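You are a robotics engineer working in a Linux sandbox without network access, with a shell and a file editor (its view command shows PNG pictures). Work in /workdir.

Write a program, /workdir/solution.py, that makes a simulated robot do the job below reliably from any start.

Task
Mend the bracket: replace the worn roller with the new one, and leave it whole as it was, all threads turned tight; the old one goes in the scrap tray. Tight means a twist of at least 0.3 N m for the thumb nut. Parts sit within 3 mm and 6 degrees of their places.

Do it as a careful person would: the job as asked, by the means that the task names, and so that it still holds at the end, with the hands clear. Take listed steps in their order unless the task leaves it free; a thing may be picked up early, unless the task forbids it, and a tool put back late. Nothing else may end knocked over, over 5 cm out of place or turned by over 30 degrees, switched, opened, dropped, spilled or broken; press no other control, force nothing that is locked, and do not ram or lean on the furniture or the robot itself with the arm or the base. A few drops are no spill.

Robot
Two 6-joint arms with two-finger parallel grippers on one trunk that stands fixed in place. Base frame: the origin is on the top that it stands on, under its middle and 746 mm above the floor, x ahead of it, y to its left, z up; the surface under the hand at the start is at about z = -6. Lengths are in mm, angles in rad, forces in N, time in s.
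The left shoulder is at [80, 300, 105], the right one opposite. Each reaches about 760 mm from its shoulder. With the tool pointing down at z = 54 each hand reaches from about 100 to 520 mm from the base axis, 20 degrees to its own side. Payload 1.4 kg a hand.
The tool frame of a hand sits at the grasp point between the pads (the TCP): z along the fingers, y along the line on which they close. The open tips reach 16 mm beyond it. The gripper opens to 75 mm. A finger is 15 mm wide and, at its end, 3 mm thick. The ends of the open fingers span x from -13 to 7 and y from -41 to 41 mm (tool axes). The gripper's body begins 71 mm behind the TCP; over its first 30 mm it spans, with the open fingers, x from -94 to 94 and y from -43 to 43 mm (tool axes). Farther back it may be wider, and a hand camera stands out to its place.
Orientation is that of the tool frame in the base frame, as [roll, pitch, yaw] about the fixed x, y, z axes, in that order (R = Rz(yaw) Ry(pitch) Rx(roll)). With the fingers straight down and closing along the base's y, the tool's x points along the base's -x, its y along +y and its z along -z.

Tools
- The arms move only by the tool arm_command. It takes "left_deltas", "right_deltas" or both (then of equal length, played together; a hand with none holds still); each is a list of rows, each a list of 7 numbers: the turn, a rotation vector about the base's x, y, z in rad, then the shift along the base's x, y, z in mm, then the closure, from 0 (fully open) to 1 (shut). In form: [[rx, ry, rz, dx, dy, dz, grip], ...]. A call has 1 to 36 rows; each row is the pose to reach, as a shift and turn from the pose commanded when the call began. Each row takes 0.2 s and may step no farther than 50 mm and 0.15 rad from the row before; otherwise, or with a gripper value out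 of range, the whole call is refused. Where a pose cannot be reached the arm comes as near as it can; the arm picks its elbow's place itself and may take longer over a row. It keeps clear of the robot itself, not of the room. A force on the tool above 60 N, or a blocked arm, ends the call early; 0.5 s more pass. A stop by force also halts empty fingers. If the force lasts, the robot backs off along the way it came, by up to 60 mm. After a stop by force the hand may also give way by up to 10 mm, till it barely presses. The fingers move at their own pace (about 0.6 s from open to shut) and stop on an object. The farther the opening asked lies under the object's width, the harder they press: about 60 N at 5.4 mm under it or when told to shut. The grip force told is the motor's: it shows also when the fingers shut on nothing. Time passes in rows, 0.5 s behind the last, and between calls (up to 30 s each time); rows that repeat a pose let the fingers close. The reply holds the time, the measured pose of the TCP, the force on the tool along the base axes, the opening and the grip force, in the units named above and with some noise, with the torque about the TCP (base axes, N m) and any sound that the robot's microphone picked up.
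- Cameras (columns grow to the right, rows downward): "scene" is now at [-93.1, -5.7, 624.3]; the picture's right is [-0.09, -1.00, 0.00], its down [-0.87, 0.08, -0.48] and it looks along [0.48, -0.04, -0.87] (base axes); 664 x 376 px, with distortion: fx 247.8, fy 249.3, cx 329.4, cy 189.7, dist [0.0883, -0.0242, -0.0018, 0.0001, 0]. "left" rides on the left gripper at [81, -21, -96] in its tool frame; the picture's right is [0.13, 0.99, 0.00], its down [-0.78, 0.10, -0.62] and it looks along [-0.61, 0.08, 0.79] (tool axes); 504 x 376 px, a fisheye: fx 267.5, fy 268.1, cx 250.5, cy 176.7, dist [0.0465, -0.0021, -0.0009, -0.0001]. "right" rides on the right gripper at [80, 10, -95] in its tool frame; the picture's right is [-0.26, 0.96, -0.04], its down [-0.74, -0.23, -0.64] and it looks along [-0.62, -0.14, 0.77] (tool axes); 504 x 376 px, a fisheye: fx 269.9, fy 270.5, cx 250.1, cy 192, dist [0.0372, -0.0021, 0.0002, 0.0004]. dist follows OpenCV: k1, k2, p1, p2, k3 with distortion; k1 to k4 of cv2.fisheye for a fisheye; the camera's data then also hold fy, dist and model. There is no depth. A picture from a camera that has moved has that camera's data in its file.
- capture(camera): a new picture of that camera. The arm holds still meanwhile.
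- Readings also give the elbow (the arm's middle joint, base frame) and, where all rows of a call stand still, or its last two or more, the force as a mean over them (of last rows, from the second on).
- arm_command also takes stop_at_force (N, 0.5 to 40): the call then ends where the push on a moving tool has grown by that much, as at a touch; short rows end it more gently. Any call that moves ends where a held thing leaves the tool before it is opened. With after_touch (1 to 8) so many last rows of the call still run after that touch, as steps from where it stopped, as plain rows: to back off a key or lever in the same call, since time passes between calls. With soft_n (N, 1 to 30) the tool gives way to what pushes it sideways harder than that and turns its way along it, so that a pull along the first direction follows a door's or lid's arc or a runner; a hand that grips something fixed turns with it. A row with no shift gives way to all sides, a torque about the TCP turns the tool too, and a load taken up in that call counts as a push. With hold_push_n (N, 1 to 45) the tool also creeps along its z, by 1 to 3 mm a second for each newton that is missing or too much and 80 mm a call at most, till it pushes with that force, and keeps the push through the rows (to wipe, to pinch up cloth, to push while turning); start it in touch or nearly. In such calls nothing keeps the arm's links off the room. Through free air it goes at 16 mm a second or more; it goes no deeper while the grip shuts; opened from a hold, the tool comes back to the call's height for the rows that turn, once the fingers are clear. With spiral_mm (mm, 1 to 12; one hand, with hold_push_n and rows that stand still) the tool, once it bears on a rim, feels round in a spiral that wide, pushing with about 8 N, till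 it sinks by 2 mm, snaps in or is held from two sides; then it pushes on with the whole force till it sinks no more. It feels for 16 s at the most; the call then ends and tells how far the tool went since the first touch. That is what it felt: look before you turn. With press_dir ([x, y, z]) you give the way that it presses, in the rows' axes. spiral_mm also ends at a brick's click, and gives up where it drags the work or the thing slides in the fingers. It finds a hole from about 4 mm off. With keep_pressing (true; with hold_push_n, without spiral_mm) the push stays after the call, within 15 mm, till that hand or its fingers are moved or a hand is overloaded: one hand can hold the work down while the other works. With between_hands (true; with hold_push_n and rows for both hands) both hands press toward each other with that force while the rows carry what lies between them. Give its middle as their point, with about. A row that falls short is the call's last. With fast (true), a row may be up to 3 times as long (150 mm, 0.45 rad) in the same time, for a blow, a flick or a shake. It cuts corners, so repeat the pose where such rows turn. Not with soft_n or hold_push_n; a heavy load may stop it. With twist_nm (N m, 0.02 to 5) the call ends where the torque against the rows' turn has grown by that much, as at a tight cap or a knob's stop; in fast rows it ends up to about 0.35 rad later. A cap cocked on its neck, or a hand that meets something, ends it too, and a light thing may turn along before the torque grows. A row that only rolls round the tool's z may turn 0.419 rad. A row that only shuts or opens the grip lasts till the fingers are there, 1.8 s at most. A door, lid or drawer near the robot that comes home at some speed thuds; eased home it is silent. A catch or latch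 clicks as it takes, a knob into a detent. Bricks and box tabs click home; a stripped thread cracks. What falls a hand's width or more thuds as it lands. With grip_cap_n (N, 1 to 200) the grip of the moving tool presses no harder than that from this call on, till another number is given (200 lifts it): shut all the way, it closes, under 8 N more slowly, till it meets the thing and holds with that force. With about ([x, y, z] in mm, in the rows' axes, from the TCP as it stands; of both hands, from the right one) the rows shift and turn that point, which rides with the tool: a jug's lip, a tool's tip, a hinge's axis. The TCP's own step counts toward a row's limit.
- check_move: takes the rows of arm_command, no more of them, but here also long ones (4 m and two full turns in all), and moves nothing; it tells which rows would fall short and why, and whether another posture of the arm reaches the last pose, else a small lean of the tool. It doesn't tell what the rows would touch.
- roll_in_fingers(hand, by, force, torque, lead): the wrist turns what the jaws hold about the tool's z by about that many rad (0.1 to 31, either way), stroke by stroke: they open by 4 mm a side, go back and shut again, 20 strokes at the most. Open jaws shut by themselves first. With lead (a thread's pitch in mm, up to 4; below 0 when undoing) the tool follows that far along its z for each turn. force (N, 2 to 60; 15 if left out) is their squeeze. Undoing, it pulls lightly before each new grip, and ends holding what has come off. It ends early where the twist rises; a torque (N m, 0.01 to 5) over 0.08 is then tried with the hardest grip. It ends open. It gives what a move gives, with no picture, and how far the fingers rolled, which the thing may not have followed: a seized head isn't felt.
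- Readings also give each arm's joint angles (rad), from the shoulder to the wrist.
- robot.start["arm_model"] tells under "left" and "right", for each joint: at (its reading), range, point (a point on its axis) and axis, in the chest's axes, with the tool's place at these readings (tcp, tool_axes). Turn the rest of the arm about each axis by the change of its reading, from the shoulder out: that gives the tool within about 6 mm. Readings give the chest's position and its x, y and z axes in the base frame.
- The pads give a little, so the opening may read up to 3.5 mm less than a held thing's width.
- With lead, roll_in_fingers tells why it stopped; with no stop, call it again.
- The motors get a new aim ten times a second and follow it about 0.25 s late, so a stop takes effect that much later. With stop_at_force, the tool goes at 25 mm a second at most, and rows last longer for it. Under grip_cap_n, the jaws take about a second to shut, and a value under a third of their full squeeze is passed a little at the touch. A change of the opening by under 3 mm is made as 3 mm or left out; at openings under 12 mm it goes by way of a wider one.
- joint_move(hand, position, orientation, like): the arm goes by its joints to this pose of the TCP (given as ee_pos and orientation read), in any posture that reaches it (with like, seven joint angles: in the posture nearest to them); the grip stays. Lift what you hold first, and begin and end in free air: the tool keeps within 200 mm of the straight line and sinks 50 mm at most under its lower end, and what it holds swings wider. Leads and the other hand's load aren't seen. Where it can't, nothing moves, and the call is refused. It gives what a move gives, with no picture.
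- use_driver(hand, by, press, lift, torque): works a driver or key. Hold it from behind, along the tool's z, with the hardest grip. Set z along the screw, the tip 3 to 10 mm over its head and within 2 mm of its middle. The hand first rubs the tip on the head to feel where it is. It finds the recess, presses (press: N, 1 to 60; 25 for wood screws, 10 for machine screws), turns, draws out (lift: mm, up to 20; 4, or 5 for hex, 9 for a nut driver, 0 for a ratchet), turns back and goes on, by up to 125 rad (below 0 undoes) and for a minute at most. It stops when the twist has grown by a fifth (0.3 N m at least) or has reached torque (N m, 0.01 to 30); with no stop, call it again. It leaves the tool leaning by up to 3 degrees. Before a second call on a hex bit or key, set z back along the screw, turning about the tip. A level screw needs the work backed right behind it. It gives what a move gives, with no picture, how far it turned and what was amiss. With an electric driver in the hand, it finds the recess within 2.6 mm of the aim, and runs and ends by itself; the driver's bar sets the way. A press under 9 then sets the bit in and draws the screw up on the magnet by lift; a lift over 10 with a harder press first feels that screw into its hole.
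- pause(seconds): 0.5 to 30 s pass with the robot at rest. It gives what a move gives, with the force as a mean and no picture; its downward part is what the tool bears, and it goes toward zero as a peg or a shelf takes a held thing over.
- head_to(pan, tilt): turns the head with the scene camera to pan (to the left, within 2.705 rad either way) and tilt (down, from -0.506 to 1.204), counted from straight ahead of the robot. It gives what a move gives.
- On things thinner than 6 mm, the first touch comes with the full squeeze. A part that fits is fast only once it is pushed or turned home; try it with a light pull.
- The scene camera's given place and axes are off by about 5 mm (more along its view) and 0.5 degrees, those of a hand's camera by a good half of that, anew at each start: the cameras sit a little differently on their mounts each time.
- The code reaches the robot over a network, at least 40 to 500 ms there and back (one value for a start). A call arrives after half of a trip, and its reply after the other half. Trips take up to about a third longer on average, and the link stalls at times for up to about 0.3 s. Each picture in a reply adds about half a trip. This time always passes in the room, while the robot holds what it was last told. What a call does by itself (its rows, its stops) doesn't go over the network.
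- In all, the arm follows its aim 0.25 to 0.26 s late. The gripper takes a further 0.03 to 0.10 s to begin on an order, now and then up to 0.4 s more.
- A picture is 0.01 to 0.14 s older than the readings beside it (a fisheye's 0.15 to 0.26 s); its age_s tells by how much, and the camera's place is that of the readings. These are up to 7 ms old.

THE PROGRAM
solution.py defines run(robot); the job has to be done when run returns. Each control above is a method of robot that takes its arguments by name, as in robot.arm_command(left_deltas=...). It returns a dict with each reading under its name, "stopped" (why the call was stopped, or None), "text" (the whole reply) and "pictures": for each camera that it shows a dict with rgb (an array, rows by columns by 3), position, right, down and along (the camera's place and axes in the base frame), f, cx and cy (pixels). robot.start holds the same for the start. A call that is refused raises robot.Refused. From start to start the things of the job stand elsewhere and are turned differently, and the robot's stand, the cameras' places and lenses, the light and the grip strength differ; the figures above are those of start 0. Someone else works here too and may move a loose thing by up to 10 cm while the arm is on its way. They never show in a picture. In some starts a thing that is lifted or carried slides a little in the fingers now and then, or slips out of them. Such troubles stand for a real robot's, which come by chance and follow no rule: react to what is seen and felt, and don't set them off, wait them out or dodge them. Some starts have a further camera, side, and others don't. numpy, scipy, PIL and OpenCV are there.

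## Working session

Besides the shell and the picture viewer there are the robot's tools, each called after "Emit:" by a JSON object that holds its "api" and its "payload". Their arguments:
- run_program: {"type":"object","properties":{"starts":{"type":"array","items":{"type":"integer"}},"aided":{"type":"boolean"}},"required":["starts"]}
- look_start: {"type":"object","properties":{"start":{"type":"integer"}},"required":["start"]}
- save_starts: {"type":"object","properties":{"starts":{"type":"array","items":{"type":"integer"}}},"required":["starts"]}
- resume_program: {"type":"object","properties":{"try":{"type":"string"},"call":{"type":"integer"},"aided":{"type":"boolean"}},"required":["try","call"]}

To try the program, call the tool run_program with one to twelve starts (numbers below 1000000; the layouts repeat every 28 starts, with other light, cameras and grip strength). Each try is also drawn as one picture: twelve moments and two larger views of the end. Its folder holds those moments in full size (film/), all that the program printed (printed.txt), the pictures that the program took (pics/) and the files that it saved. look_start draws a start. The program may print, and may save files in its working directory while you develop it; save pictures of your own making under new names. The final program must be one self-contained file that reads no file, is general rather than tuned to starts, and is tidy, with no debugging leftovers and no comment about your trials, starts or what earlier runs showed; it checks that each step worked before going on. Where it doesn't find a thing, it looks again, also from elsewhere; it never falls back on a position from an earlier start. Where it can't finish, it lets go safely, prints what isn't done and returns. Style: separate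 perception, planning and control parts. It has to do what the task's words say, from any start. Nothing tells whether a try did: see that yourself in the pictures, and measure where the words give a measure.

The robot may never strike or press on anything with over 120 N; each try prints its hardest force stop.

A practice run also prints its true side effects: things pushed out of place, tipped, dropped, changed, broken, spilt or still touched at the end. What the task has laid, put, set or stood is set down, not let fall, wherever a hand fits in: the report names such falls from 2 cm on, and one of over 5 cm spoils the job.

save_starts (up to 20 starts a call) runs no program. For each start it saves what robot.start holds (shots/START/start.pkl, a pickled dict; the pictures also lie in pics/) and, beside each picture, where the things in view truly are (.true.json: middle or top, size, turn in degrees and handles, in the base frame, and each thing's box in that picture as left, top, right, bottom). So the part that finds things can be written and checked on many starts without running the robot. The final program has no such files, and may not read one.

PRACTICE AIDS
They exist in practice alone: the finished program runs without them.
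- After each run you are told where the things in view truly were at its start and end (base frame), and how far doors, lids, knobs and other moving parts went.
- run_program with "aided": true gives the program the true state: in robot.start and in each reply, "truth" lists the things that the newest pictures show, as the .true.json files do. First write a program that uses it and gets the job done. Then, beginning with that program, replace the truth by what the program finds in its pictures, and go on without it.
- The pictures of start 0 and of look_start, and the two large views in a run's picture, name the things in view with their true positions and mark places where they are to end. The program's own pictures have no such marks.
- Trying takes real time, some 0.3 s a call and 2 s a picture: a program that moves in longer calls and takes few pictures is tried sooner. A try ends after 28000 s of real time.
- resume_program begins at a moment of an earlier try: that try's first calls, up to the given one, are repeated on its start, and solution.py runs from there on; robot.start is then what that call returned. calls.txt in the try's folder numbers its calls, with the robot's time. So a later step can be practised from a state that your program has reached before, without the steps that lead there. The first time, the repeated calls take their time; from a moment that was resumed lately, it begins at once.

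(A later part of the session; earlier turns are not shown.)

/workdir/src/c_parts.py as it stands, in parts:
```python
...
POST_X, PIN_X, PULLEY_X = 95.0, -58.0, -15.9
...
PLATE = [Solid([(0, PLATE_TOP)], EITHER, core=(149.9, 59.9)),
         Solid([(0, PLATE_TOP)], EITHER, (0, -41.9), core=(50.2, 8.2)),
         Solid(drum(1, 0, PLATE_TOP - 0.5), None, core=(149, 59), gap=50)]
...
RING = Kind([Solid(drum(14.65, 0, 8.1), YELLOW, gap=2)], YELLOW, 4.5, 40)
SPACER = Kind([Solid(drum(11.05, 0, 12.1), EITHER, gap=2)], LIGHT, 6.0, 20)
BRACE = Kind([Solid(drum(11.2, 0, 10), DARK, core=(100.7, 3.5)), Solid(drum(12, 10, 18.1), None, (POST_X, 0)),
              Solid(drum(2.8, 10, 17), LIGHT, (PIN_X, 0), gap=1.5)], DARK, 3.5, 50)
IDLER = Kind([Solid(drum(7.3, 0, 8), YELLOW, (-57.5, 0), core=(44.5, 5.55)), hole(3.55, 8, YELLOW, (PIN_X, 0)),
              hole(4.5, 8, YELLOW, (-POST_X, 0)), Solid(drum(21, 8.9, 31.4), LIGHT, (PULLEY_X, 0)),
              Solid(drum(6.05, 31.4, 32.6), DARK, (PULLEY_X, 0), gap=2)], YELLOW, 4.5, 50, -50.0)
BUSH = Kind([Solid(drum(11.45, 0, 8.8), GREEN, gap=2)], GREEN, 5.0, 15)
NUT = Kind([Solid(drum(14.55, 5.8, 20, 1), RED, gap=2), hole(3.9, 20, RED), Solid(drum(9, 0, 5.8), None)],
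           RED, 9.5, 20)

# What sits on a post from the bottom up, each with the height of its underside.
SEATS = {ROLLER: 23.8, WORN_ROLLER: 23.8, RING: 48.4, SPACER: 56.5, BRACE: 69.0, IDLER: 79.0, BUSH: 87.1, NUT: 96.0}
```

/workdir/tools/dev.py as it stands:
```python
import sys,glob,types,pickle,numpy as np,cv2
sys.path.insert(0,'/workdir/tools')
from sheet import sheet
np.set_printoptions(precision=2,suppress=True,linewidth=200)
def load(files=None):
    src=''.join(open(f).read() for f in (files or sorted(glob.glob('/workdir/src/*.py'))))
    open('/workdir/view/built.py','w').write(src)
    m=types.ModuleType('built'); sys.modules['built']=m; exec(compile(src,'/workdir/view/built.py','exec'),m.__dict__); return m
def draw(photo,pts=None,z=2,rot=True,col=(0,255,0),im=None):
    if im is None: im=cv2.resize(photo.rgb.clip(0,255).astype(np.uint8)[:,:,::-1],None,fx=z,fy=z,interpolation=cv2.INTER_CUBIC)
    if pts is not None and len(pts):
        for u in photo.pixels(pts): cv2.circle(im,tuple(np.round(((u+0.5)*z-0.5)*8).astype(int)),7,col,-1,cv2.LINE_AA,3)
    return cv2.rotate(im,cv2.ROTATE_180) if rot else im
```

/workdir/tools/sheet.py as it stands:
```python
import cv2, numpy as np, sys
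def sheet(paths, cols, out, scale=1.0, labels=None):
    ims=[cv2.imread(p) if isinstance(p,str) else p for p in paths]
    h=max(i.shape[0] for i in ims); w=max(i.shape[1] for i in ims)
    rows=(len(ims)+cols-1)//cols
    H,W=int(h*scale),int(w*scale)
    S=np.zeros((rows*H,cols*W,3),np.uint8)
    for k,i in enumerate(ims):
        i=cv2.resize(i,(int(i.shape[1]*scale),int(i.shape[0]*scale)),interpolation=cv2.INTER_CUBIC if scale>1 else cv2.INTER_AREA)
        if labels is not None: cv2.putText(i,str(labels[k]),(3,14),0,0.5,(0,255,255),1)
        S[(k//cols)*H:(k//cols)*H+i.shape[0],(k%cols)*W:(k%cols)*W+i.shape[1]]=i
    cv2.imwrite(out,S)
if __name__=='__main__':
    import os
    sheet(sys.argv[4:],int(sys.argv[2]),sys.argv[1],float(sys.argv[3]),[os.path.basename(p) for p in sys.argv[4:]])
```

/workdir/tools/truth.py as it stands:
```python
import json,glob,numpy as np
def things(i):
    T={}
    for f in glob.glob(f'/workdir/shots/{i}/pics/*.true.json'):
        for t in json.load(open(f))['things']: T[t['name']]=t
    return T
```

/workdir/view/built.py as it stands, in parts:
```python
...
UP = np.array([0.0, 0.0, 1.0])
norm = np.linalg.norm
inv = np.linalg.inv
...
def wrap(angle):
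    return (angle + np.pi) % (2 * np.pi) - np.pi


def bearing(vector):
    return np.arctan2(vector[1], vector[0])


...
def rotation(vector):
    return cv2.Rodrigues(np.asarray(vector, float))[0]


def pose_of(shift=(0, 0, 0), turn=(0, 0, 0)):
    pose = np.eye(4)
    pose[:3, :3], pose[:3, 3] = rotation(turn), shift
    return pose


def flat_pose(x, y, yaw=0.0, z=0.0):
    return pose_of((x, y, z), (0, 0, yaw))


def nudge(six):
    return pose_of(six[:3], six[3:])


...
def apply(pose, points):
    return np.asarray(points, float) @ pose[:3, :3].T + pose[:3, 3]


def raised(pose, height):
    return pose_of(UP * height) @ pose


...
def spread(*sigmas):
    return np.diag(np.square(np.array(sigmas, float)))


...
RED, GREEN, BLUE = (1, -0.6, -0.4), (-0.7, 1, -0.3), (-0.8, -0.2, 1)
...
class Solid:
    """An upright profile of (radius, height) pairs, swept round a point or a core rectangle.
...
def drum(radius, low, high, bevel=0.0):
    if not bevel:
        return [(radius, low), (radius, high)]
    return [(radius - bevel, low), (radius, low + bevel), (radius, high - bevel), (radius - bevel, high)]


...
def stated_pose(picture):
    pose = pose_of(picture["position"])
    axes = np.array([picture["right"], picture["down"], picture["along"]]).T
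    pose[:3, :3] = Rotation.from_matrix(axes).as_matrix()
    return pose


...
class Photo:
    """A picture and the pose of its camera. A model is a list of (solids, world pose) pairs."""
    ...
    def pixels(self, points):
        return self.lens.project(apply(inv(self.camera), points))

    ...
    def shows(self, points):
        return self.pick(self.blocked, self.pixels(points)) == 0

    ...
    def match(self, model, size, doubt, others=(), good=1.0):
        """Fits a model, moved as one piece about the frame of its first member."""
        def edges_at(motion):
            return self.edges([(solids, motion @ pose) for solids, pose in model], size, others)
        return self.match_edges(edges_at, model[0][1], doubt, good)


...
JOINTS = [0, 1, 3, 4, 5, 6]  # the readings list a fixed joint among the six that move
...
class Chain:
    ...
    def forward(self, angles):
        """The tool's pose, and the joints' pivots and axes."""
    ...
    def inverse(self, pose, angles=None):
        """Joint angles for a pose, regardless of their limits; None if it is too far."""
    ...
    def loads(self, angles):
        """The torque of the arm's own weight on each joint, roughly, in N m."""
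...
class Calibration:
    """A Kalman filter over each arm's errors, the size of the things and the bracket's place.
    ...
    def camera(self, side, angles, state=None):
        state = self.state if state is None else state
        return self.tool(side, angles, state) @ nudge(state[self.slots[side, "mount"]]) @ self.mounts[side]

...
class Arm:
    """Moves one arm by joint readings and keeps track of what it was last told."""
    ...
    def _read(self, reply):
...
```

```bash
cd /workdir && cat > src/f_overhead.py <<'E'
# ======================================================================================
# Perception: the table seen from above
# ======================================================================================

CELL = 3.0
GRID = np.stack(np.meshgrid(np.arange(-120, 780, CELL), np.arange(-750, 750, CELL), [0.0], indexing="ij"), -1)[:, :, 0]


def at_cells(chart, points):
    cells = ((points - GRID[0, 0])[..., :2] / CELL).round().astype(int).clip(0, np.array(chart.shape[:2]) - 1)
    return chart[cells[..., 0], cells[..., 1]]


class Blob:
    """A patch of one colour: how strong it is, its middle, its long side's bearing and its extent."""

    def __init__(self, strength, points):
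        middle, extent, degrees = cv2.minAreaRect(points[:, :2].astype(np.float32))
        self.strength, self.middle = strength, np.r_[middle, 0.0]
        self.yaw = np.radians(degrees + 90 * (extent[1] > extent[0]))
        self.width, self.length = np.sort(extent) + CELL


class Overhead:
    """The logarithmic colours of a photo, laid out on a level plane."""

    def __init__(self, photo, level):
        points = GRID + UP * level
        sight = points - photo.camera[:3, 3]
        self.seen = photo.shows(points) & (-sight[..., 2] > 0.36 * norm(sight, axis=-1))
        self.seen &= sight @ photo.camera[:3, 2] > 0.56 * norm(sight, axis=-1)
        rgb = cv2.remap(photo.rgb, photo.pixels(points).astype(np.float32), None, cv2.INTER_LINEAR)
        self.colours = np.log(rgb + 12)

    def smooth(self, chart, width):
        seen = self.seen.astype(np.float32)
        return cv2.GaussianBlur(chart * seen, (0, 0), width / CELL) / (cv2.GaussianBlur(seen, (0, 0), width / CELL) + 1e-6)

    def like(self, sample):
        """The cells that have the colour of most of the sample cells, shadows aside."""
        if (sample & self.seen).sum() < 100:
            return np.zeros_like(self.seen)
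        change = self.colours - np.median(self.colours[sample & self.seen], axis=0)
        light = change.mean(-1)
        hue = [self.smooth(change[..., k] - light, 3) for k in range(3)]
        detail = self.smooth(light, 2) - self.smooth(light, 8)
        return self.seen & (norm(hue, axis=0) < 0.07) & (light > -0.7) & (light < 0.35) & (np.abs(detail) < 0.06)

    def blobs(self, colour, width, count=5):
        """The patches, of about this width, that stand out most by a colour."""
        signal = self.colours @ np.float32(colour)
        merit = (self.smooth(signal, width / 4) - self.smooth(signal, 1.2 * width)) * self.seen
        signal, found = self.smooth(signal, 2), []
        while len(found) < count and merit.max() > 0.08:
            peak = np.unravel_index(merit.argmax(), merit.shape)
            distance = norm(GRID - GRID[peak], axis=-1)
            floor = np.median(signal[self.seen & (distance < width / 3)]) - 0.55 * merit[peak]
            labels = ndimage.label(self.seen & ((signal > floor) | (distance < width / 3)) & (distance < 260))[0]
            patch = labels == labels[peak]
            found.append(Blob(merit[peak], GRID[patch]))
            merit[(patch & (distance < 4 * width)) | (distance < width)] = 0
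        return found


def bracket_guesses(photo):
    """Poses of the bracket that pairs of nut-like patches suggest."""
    nuts = [blob for blob in Overhead(photo, 106).blobs(NUT.colour, NUT.width, 8) if blob.length < 70]
    return [flat_pose(*(a.middle + b.middle)[:2] / 2, bearing(b.middle - a.middle))
            for a in nuts for b in nuts if abs(norm(b.middle - a.middle) - 1.92 * POST_X) < 25]


def find_tray(photo):
    """The pose of the scrap tray, if the photo shows all of it."""
    for blob in Overhead(photo, TRAY_HEIGHT / 2).blobs(RED, 80, 3):
        if 95 < blob.width < 160 and 115 < blob.length < 185 and blob.strength > 0.3:
            return flat_pose(*blob.middle[:2], blob.yaw)
    return None


E
python - <<'E'
s=open('/workdir/src/c_parts.py').read()
s=s.replace("# What sits","TRAY_FLOOR, TRAY_HEIGHT = 4.0, 27.0\nTRAY = [Solid(drum(10, 0, TRAY_HEIGHT), None, core=(58, 50), gap=20)]\n\n# What sits")
open('/workdir/src/c_parts.py','w').write(s)
E
cat > tools/t_find.py <<'E'
import sys,os,time; sys.path.insert(0,'/workdir/tools')
from dev import *
M=load(); from built import *
from truth import things
def whole(B,s): return [(PLATE,B)]+[(k.solids,B@pose_of((x*s,0,SEATS[k]*s))) for k in (RING,SPACER,BUSH,NUT) for x in(-95,95)]+[(k.solids,B@pose_of((0,0,SEATS[k]*s))) for k in (BRACE,IDLER)]
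ims=[];lab=[]
for i in sorted(int(d) for d in os.listdir('shots')):
    st=pickle.load(open(f'shots/{i}/start.pkl','rb')); T=things(i); p=T['bracket plate']; t0=time.time()
    pic=st['pictures']['scene']; ph=Photo(pic,raised(stated_pose(pic),4)); res=[]
    for g in bracket_guesses(ph):
        m=ph.match(whole(g,.96),.96,spread(5,5,15,.01,.01,.03),good=.7); B=g@nudge(m.offset); res.append((round(m.quality,2),round(norm(g[:2,3]-p['centre'][:2])),round(np.degrees(wrap(bearing(B[:3,0])-np.radians(p['yaw']))))))
    tr=find_tray(ph); o=Overhead(ph,12); nr=[(round(float(b.strength),2),round(b.width),round(b.length),round(norm(b.middle[:2]-T['new roller']['centre'][:2]))) for b in o.blobs(BLUE,55,2)] if 'new roller' in T else None
    print(i,[tuple(map(float,r)) for r in sorted(res)[::-1][:2]],len(res),'tray',tr if tr is None else (tr[:2,3]-T['scrap tray']['centre'][:2]).round(),'new',nr,round(time.time()-t0,1))
    if i<28:
        B=flat_pose(*p['centre'][:2],np.radians(p['yaw'])); d=(np.abs(apply(inv(B),GRID))[...,:2]-[150,60]).max(-1); o=Overhead(ph,0); f=o.like((d>10)&(d<120))
        im=(np.exp(o.colours)-12).clip(0,255)*o.seen[...,None]; im[f]=im[f]*.6+[0,90,0]; ims.append(im.astype(np.uint8)[::-1,::-1,::-1].copy()); lab.append(i)
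sheet(ims,6,'view/s.png',.6,lab)
E
python tools/t_find.py
```

```text
0 [(0.82, 22.0, 0.0), (0.82, 2.0, 0.0)] 6 tray [7. 4.] new [(0.64, 42, 57, 132), (0.58, 39, 53, 14)] 2.3
1 [(0.81, 22.0, 0.0), (0.81, 1.0, 0.0)] 6 tray [11.  4.] new [(0.68, 43, 51, 13), (0.65, 44, 60, 240)] 2.5
2 [(0.72, 16.0, 0.0), (0.58, 16.0, 180.0)] 2 tray [-3.  2.] new [(0.63, 39, 49, 30), (0.4, 38, 54, 251)] 0.7
3 [(0.88, 8.0, 0.0), (0.7, 8.0, -180.0)] 2 tray [ 6. 12.] new [(0.67, 40, 52, 21), (0.59, 39, 50, 168)] 0.4
4 [(0.89, 8.0, 0.0), (0.71, 8.0, 180.0)] 6 tray [3. 1.] new [(0.61, 37, 56, 114), (0.54, 52, 57, 18)] 1.9
5 [(0.84, 12.0, 0.0), (0.83, 10.0, 0.0)] 4 tray [-8. -1.] new [(0.84, 39, 48, 150), (0.83, 41, 53, 29)] 1.0
6 [(0.91, 3.0, 0.0), (0.71, 3.0, 180.0)] 2 tray [-3.  8.] new [(0.59, 37, 65, 285), (0.24, 519, 519, 641)] 0.3
7 [(0.81, 2.0, 0.0), (0.68, 2.0, 180.0)] 8 tray [8. 4.] new [(0.66, 46, 57, 199), (0.23, 76, 165, 583)] 2.8
8 [(0.81, 10.0, 0.0), (0.69, 10.0, -180.0)] 12 tray [-1.  7.] new [(0.72, 48, 57, 244), (0.63, 37, 49, 27)] 4.5
9 [(0.8, 7.0, -1.0), (0.62, 7.0, 179.0)] 4 tray [8. 4.] new [(0.76, 46, 58, 248), (0.68, 37, 49, 14)] 1.4
10 [(0.82, 6.0, 0.0), (0.68, 6.0, 180.0)] 6 tray [11. 11.] new [(0.78, 42, 55, 229), (0.6, 57, 61, 3)] 2.2
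11 [(0.87, 7.0, 0.0), (0.68, 7.0, 180.0)] 6 tray [ 7. -2.] new [(0.68, 43, 57, 167), (0.54, 57, 58, 3)] 2.2
12 [(0.83, 10.0, 0.0), (0.63, 10.0, 180.0)] 2 tray [-0. 10.] new [(0.71, 39, 57, 166), (0.38, 37, 57, 22)] 0.7
13 [(0.87, 9.0, 0.0), (0.68, 9.0, -180.0)] 6 tray [5. 9.] new [(0.72, 59, 59, 116), (0.54, 58, 73, 6)] 2.2
14 [(0.81, 5.0, 0.0), (0.65, 5.0, -180.0)] 2 tray [ 4. -1.] new [(0.82, 39, 53, 197), (0.67, 49, 55, 11)] 0.7
15 [(0.8, 2.0, 0.0), (0.61, 2.0, 180.0)] 2 tray [7. 6.] new [(0.56, 64, 64, 442), (0.43, 59, 340, 1276)] 0.6
16 [(0.83, 4.0, -1.0), (0.67, 4.0, 179.0)] 2 tray [12.  9.] new [(0.56, 59, 65, 377), (0.25, 49, 81, 586)] 0.6
17 [(0.92, 6.0, 1.0), (0.7, 6.0, -179.0)] 4 tray [ 8. 14.] new [(0.56, 45, 55, 15), (0.46, 38, 78, 119)] 1.2
18 [(0.83, 11.0, 0.0), (0.64, 11.0, -180.0)] 4 tray [9. 8.] new [(0.75, 39, 57, 252), (0.3, 37, 39, 25)] 1.5
19 [(0.84, 4.0, 1.0), (0.65, 4.0, -179.0)] 2 tray [10. 14.] new [(0.75, 45, 60, 159), (0.72, 44, 54, 13)] 0.7
20 [(0.85, 5.0, 0.0), (0.68, 5.0, -180.0)] 6 tray [9. 1.] new [(0.82, 44, 51, 9), (0.76, 53, 58, 238)] 2.3
21 [(0.86, 8.0, 1.0), (0.67, 8.0, -179.0)] 4 tray [-7. -2.] new [(0.71, 56, 58, 235), (0.2, 122, 286, 322)] 1.5
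22 [(0.91, 7.0, 0.0), (0.74, 7.0, 180.0)] 4 tray [10. -2.] new [(0.94, 41, 51, 14), (0.81, 38, 62, 276)] 1.2
23 [(0.81, 3.0, 0.0), (0.62, 3.0, -180.0)] 2 tray [4. 4.] new [(0.7, 48, 57, 257), (0.68, 41, 52, 14)] 0.7
24 [(0.82, 4.0, 0.0), (0.64, 4.0, 180.0)] 2 tray [-3.  3.] new [(0.76, 40, 55, 284), (0.28, 73, 88, 565)] 0.7
25 [(0.84, 1.0, 0.0), (0.64, 1.0, -180.0)] 2 tray [1. 2.] new [(0.69, 40, 56, 206), (0.51, 37, 43, 20)] 0.7
26 [(0.82, 11.0, 0.0), (0.65, 11.0, -180.0)] 8 tray [-10.  10.] new [(0.84, 40, 55, 220), (0.39, 48, 100, 667)] 2.8
27 [(0.85, 12.0, 0.0), (0.66, 12.0, 180.0)] 4 tray [12. 13.] new [(0.76, 45, 57, 323), (0.73, 39, 53, 31)] 1.4
28 [(0.86, 3.0, 0.0), (0.7, 3.0, 180.0)] 4 tray [6. 5.] new [(0.71, 46, 61, 128), (0.65, 44, 52, 18)] 1.4
29 [(0.83, 11.0, 0.0), (0.82, 5.0, 0.0)] 6 tray [10. -5.] new [(0.8, 41, 50, 10), (0.74, 42, 62, 236)] 1.9
30 [(0.87, 6.0, 0.0), (0.67, 6.0, -180.0)] 2 tray [ 0. -5.] new [(0.82, 41, 50, 20), (0.7, 39, 65, 270)] 0.6
31 [(0.82, 17.0, 0.0), (0.62, 17.0, 180.0)] 2 tray None new [(0.86, 42, 56, 175), (0.35, 94, 252, 598)] 0.7
37 [(0.89, 6.0, 0.0), (0.68, 6.0, 180.0)] 6 tray [1. 8.] new [(0.78, 49, 60, 257), (0.73, 40, 56, 26)] 2.1
46 [(0.74, 27.0, 0.0), (0.57, 27.0, 180.0)] 2 tray [-17.  -6.] new [(0.97, 52, 53, 263), (0.85, 52, 53, 54)] 0.7
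51 [(0.82, 11.0, 0.0), (0.64, 11.0, -180.0)] 2 tray [11. 13.] new [(0.66, 40, 52, 14), (0.63, 48, 58, 259)] 0.6
56 [(0.87, 13.0, 0.0), (0.69, 13.0, -180.0)] 4 tray [18. 10.] new [(0.87, 45, 60, 128), (0.84, 47, 54, 9)] 1.5
58 [(0.91, 1.0, 0.0), (0.69, 1.0, -180.0)] 2 tray [ 3. -6.] new [(0.72, 46, 52, 13), (0.56, 38, 67, 261)] 0.6
65 [(0.83, 11.0, 0.0), (0.64, 11.0, -180.0)] 4 tray [-5. 16.] new [(0.71, 46, 58, 261), (0.68, 43, 57, 26)] 1.5
74 [(0.84, 27.0, 0.0), (0.84, 27.0, 0.0)] 4 tray [10. -9.] new [(1.09, 55, 71, 10), (1.01, 53, 81, 210)] 1.2
79 [(0.87, 14.0, 0.0), (0.67, 14.0, 180.0)] 2 tray [15. 12.] new [(0.96, 43, 52, 9), (0.84, 53, 58, 252)] 0.7
84 [(0.84, 5.0, 0.0), (0.64, 5.0, 180.0)] 4 tray [5. 6.] new [(0.69, 40, 53, 142), (0.54, 38, 50, 23)] 1.4
86 [(0.91, 7.0, 0.0), (0.71, 7.0, 180.0)] 2 tray [ 8. 12.] new [(0.88, 44, 53, 14), (0.71, 40, 67, 275)] 0.3
107 [(0.83, 1.0, 0.0), (0.66, 1.0, 180.0)] 2 tray [7. 3.] new [(0.84, 45, 53, 18), (0.75, 53, 58, 256)] 0.6
135 [(0.87, 6.0, -1.0), (0.68, 6.0, 179.0)] 2 tray [ 5. -8.] new [(0.98, 44, 53, 18), (0.86, 51, 54, 251)] 0.7
```

View /workdir/view/s.png

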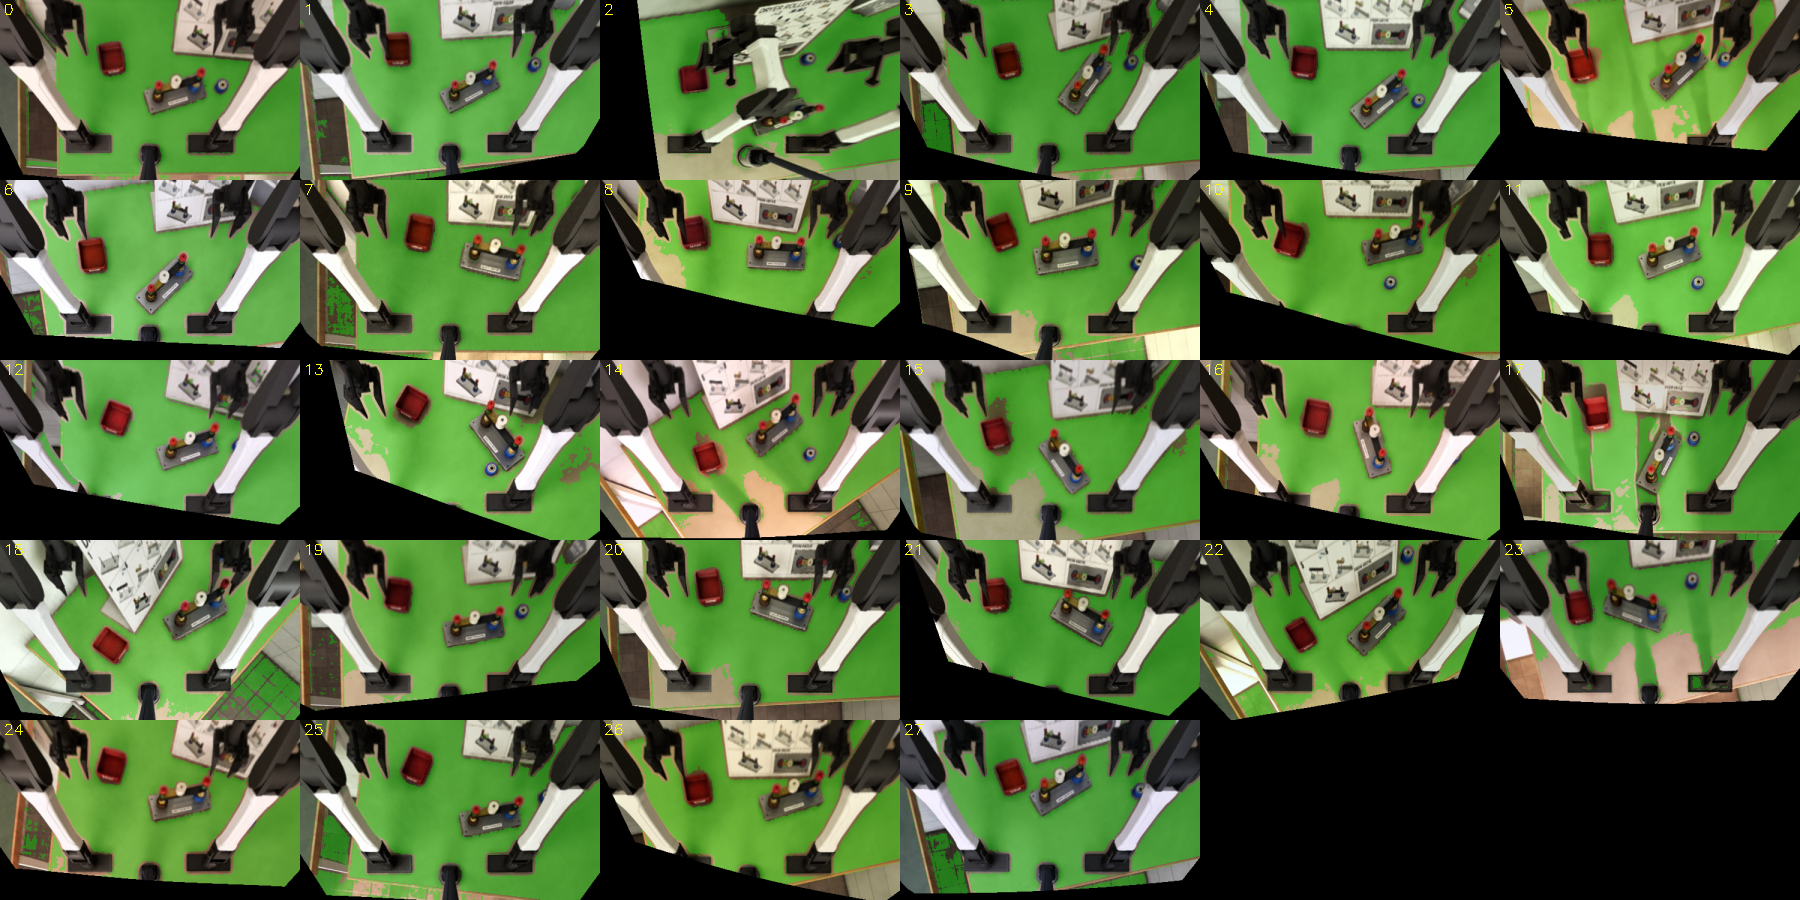

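```bash
cd /workdir && cat > tools/t_lag.py <<'E'
import sys; sys.path.insert(0,'/workdir/tools')
from dev import *
M=load(); from built import *
for run in ['007_start19','004_start0','004_start4','004_start12','004_start25']:
  st,log=pickle.load(open(f'runs/{run}/log.pkl','rb'))
  class R: start=st
  cal=Calibration(st); a=Arm(R,'right',cal); O=a.chain.forward(a.aim)[0]; L=[];D=[];G=[];E=[]; hist=[a.aim]
  for n,kw,r,_ in log:
    if n=='arm_command' and 'right_deltas' in kw:
        for d in np.array(kw['right_deltas']):
            P=O.copy(); P[:3,:3]=rotation(d[:3])@O[:3,:3]; P[:3,3]+=d[3:6]; q=a.chain.inverse(P,hist[-1]); hist.append(hist[-1] if q is None else q)
        O=P; a._read(r); aim=hist[-1]
        if 'reach' in r['text']: O=a.chain.forward(a.angles)[0]; continue
        b=hist[-min(60,len(hist))].copy()
        for q in hist[-60:]: b=np.clip(b,q-.008,q+.008)
        if a.squeeze<3: L.append(a.angles-aim); D.append((aim-b)/.008); G.append(a.chain.loads(a.angles)); E.append(np.r_[(a.chain.forward(a.angles)[0]-O)[:3,3],(a.angles-np.array(r['right_joint angles'])[JOINTS])*1000])
  L=np.array(L)*1000;D=np.array(D);G=np.array(G);E=np.array(E); print(run,len(L),'cart mean',E.mean(0),'std',E.std(0))
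  for j in range(6):
    A=np.c_[D[:,j],G[:,j]*(j in(1,2,3,4)),np.ones(len(L))]; c=np.linalg.lstsq(A,L[:,j],rcond=None)[0]; print('   ',j,c,'res',(L[:,j]-A@c).std().round(1),'lag',L[:,j].mean().round(1),L[:,j].std().round(1),end=';' if j%2==0 else '\n')
  if run[2]=='7': print(np.corrcoef(L.T))
E
python tools/t_lag.py
```

```text
007_start19 131 cart mean [-0.15  0.03 -1.64  0.08 -0.08  0.81 -0.4  -0.06  0.03] std [0.63 0.65 1.24 0.89 1.07 1.36 1.04 0.85 0.95]
    0 [-0.87  0.    0.03] res 1.8 lag 0.2 2.0;    1 [-3.83 -0.98  6.61] res 3.2 lag 1.0 4.8
    2 [ -5.16   5.93 -22.67] res 5.4 lag 5.8 6.3;    3 [ -3.03 -39.76  -3.03] res 4.4 lag -5.4 5.0
    4 [  -1.81 -402.76   -8.74] res 2.4 lag -0.3 2.8;    5 [-2.85  0.    1.26] res 2.8 lag 0.7 3.9
[[ 1.    0.13 -0.06  0.05  0.4   0.2 ]
 [ 0.13  1.   -0.63  0.47  0.13 -0.01]
 [-0.06 -0.63  1.   -0.9  -0.09 -0.01]
 [ 0.05  0.47 -0.9   1.    0.12  0.08]
 [ 0.4   0.13 -0.09  0.12  1.    0.36]
 [ 0.2  -0.01 -0.01  0.08  0.36  1.  ]]Traceback (most recent call last):
  File "/workdir/tools/t_lag.py", line 8, in <module>
    for n,kw,r,_ in log:
        ^^^^^^^^
ValueError: too many values to unpack (expected 4)
```

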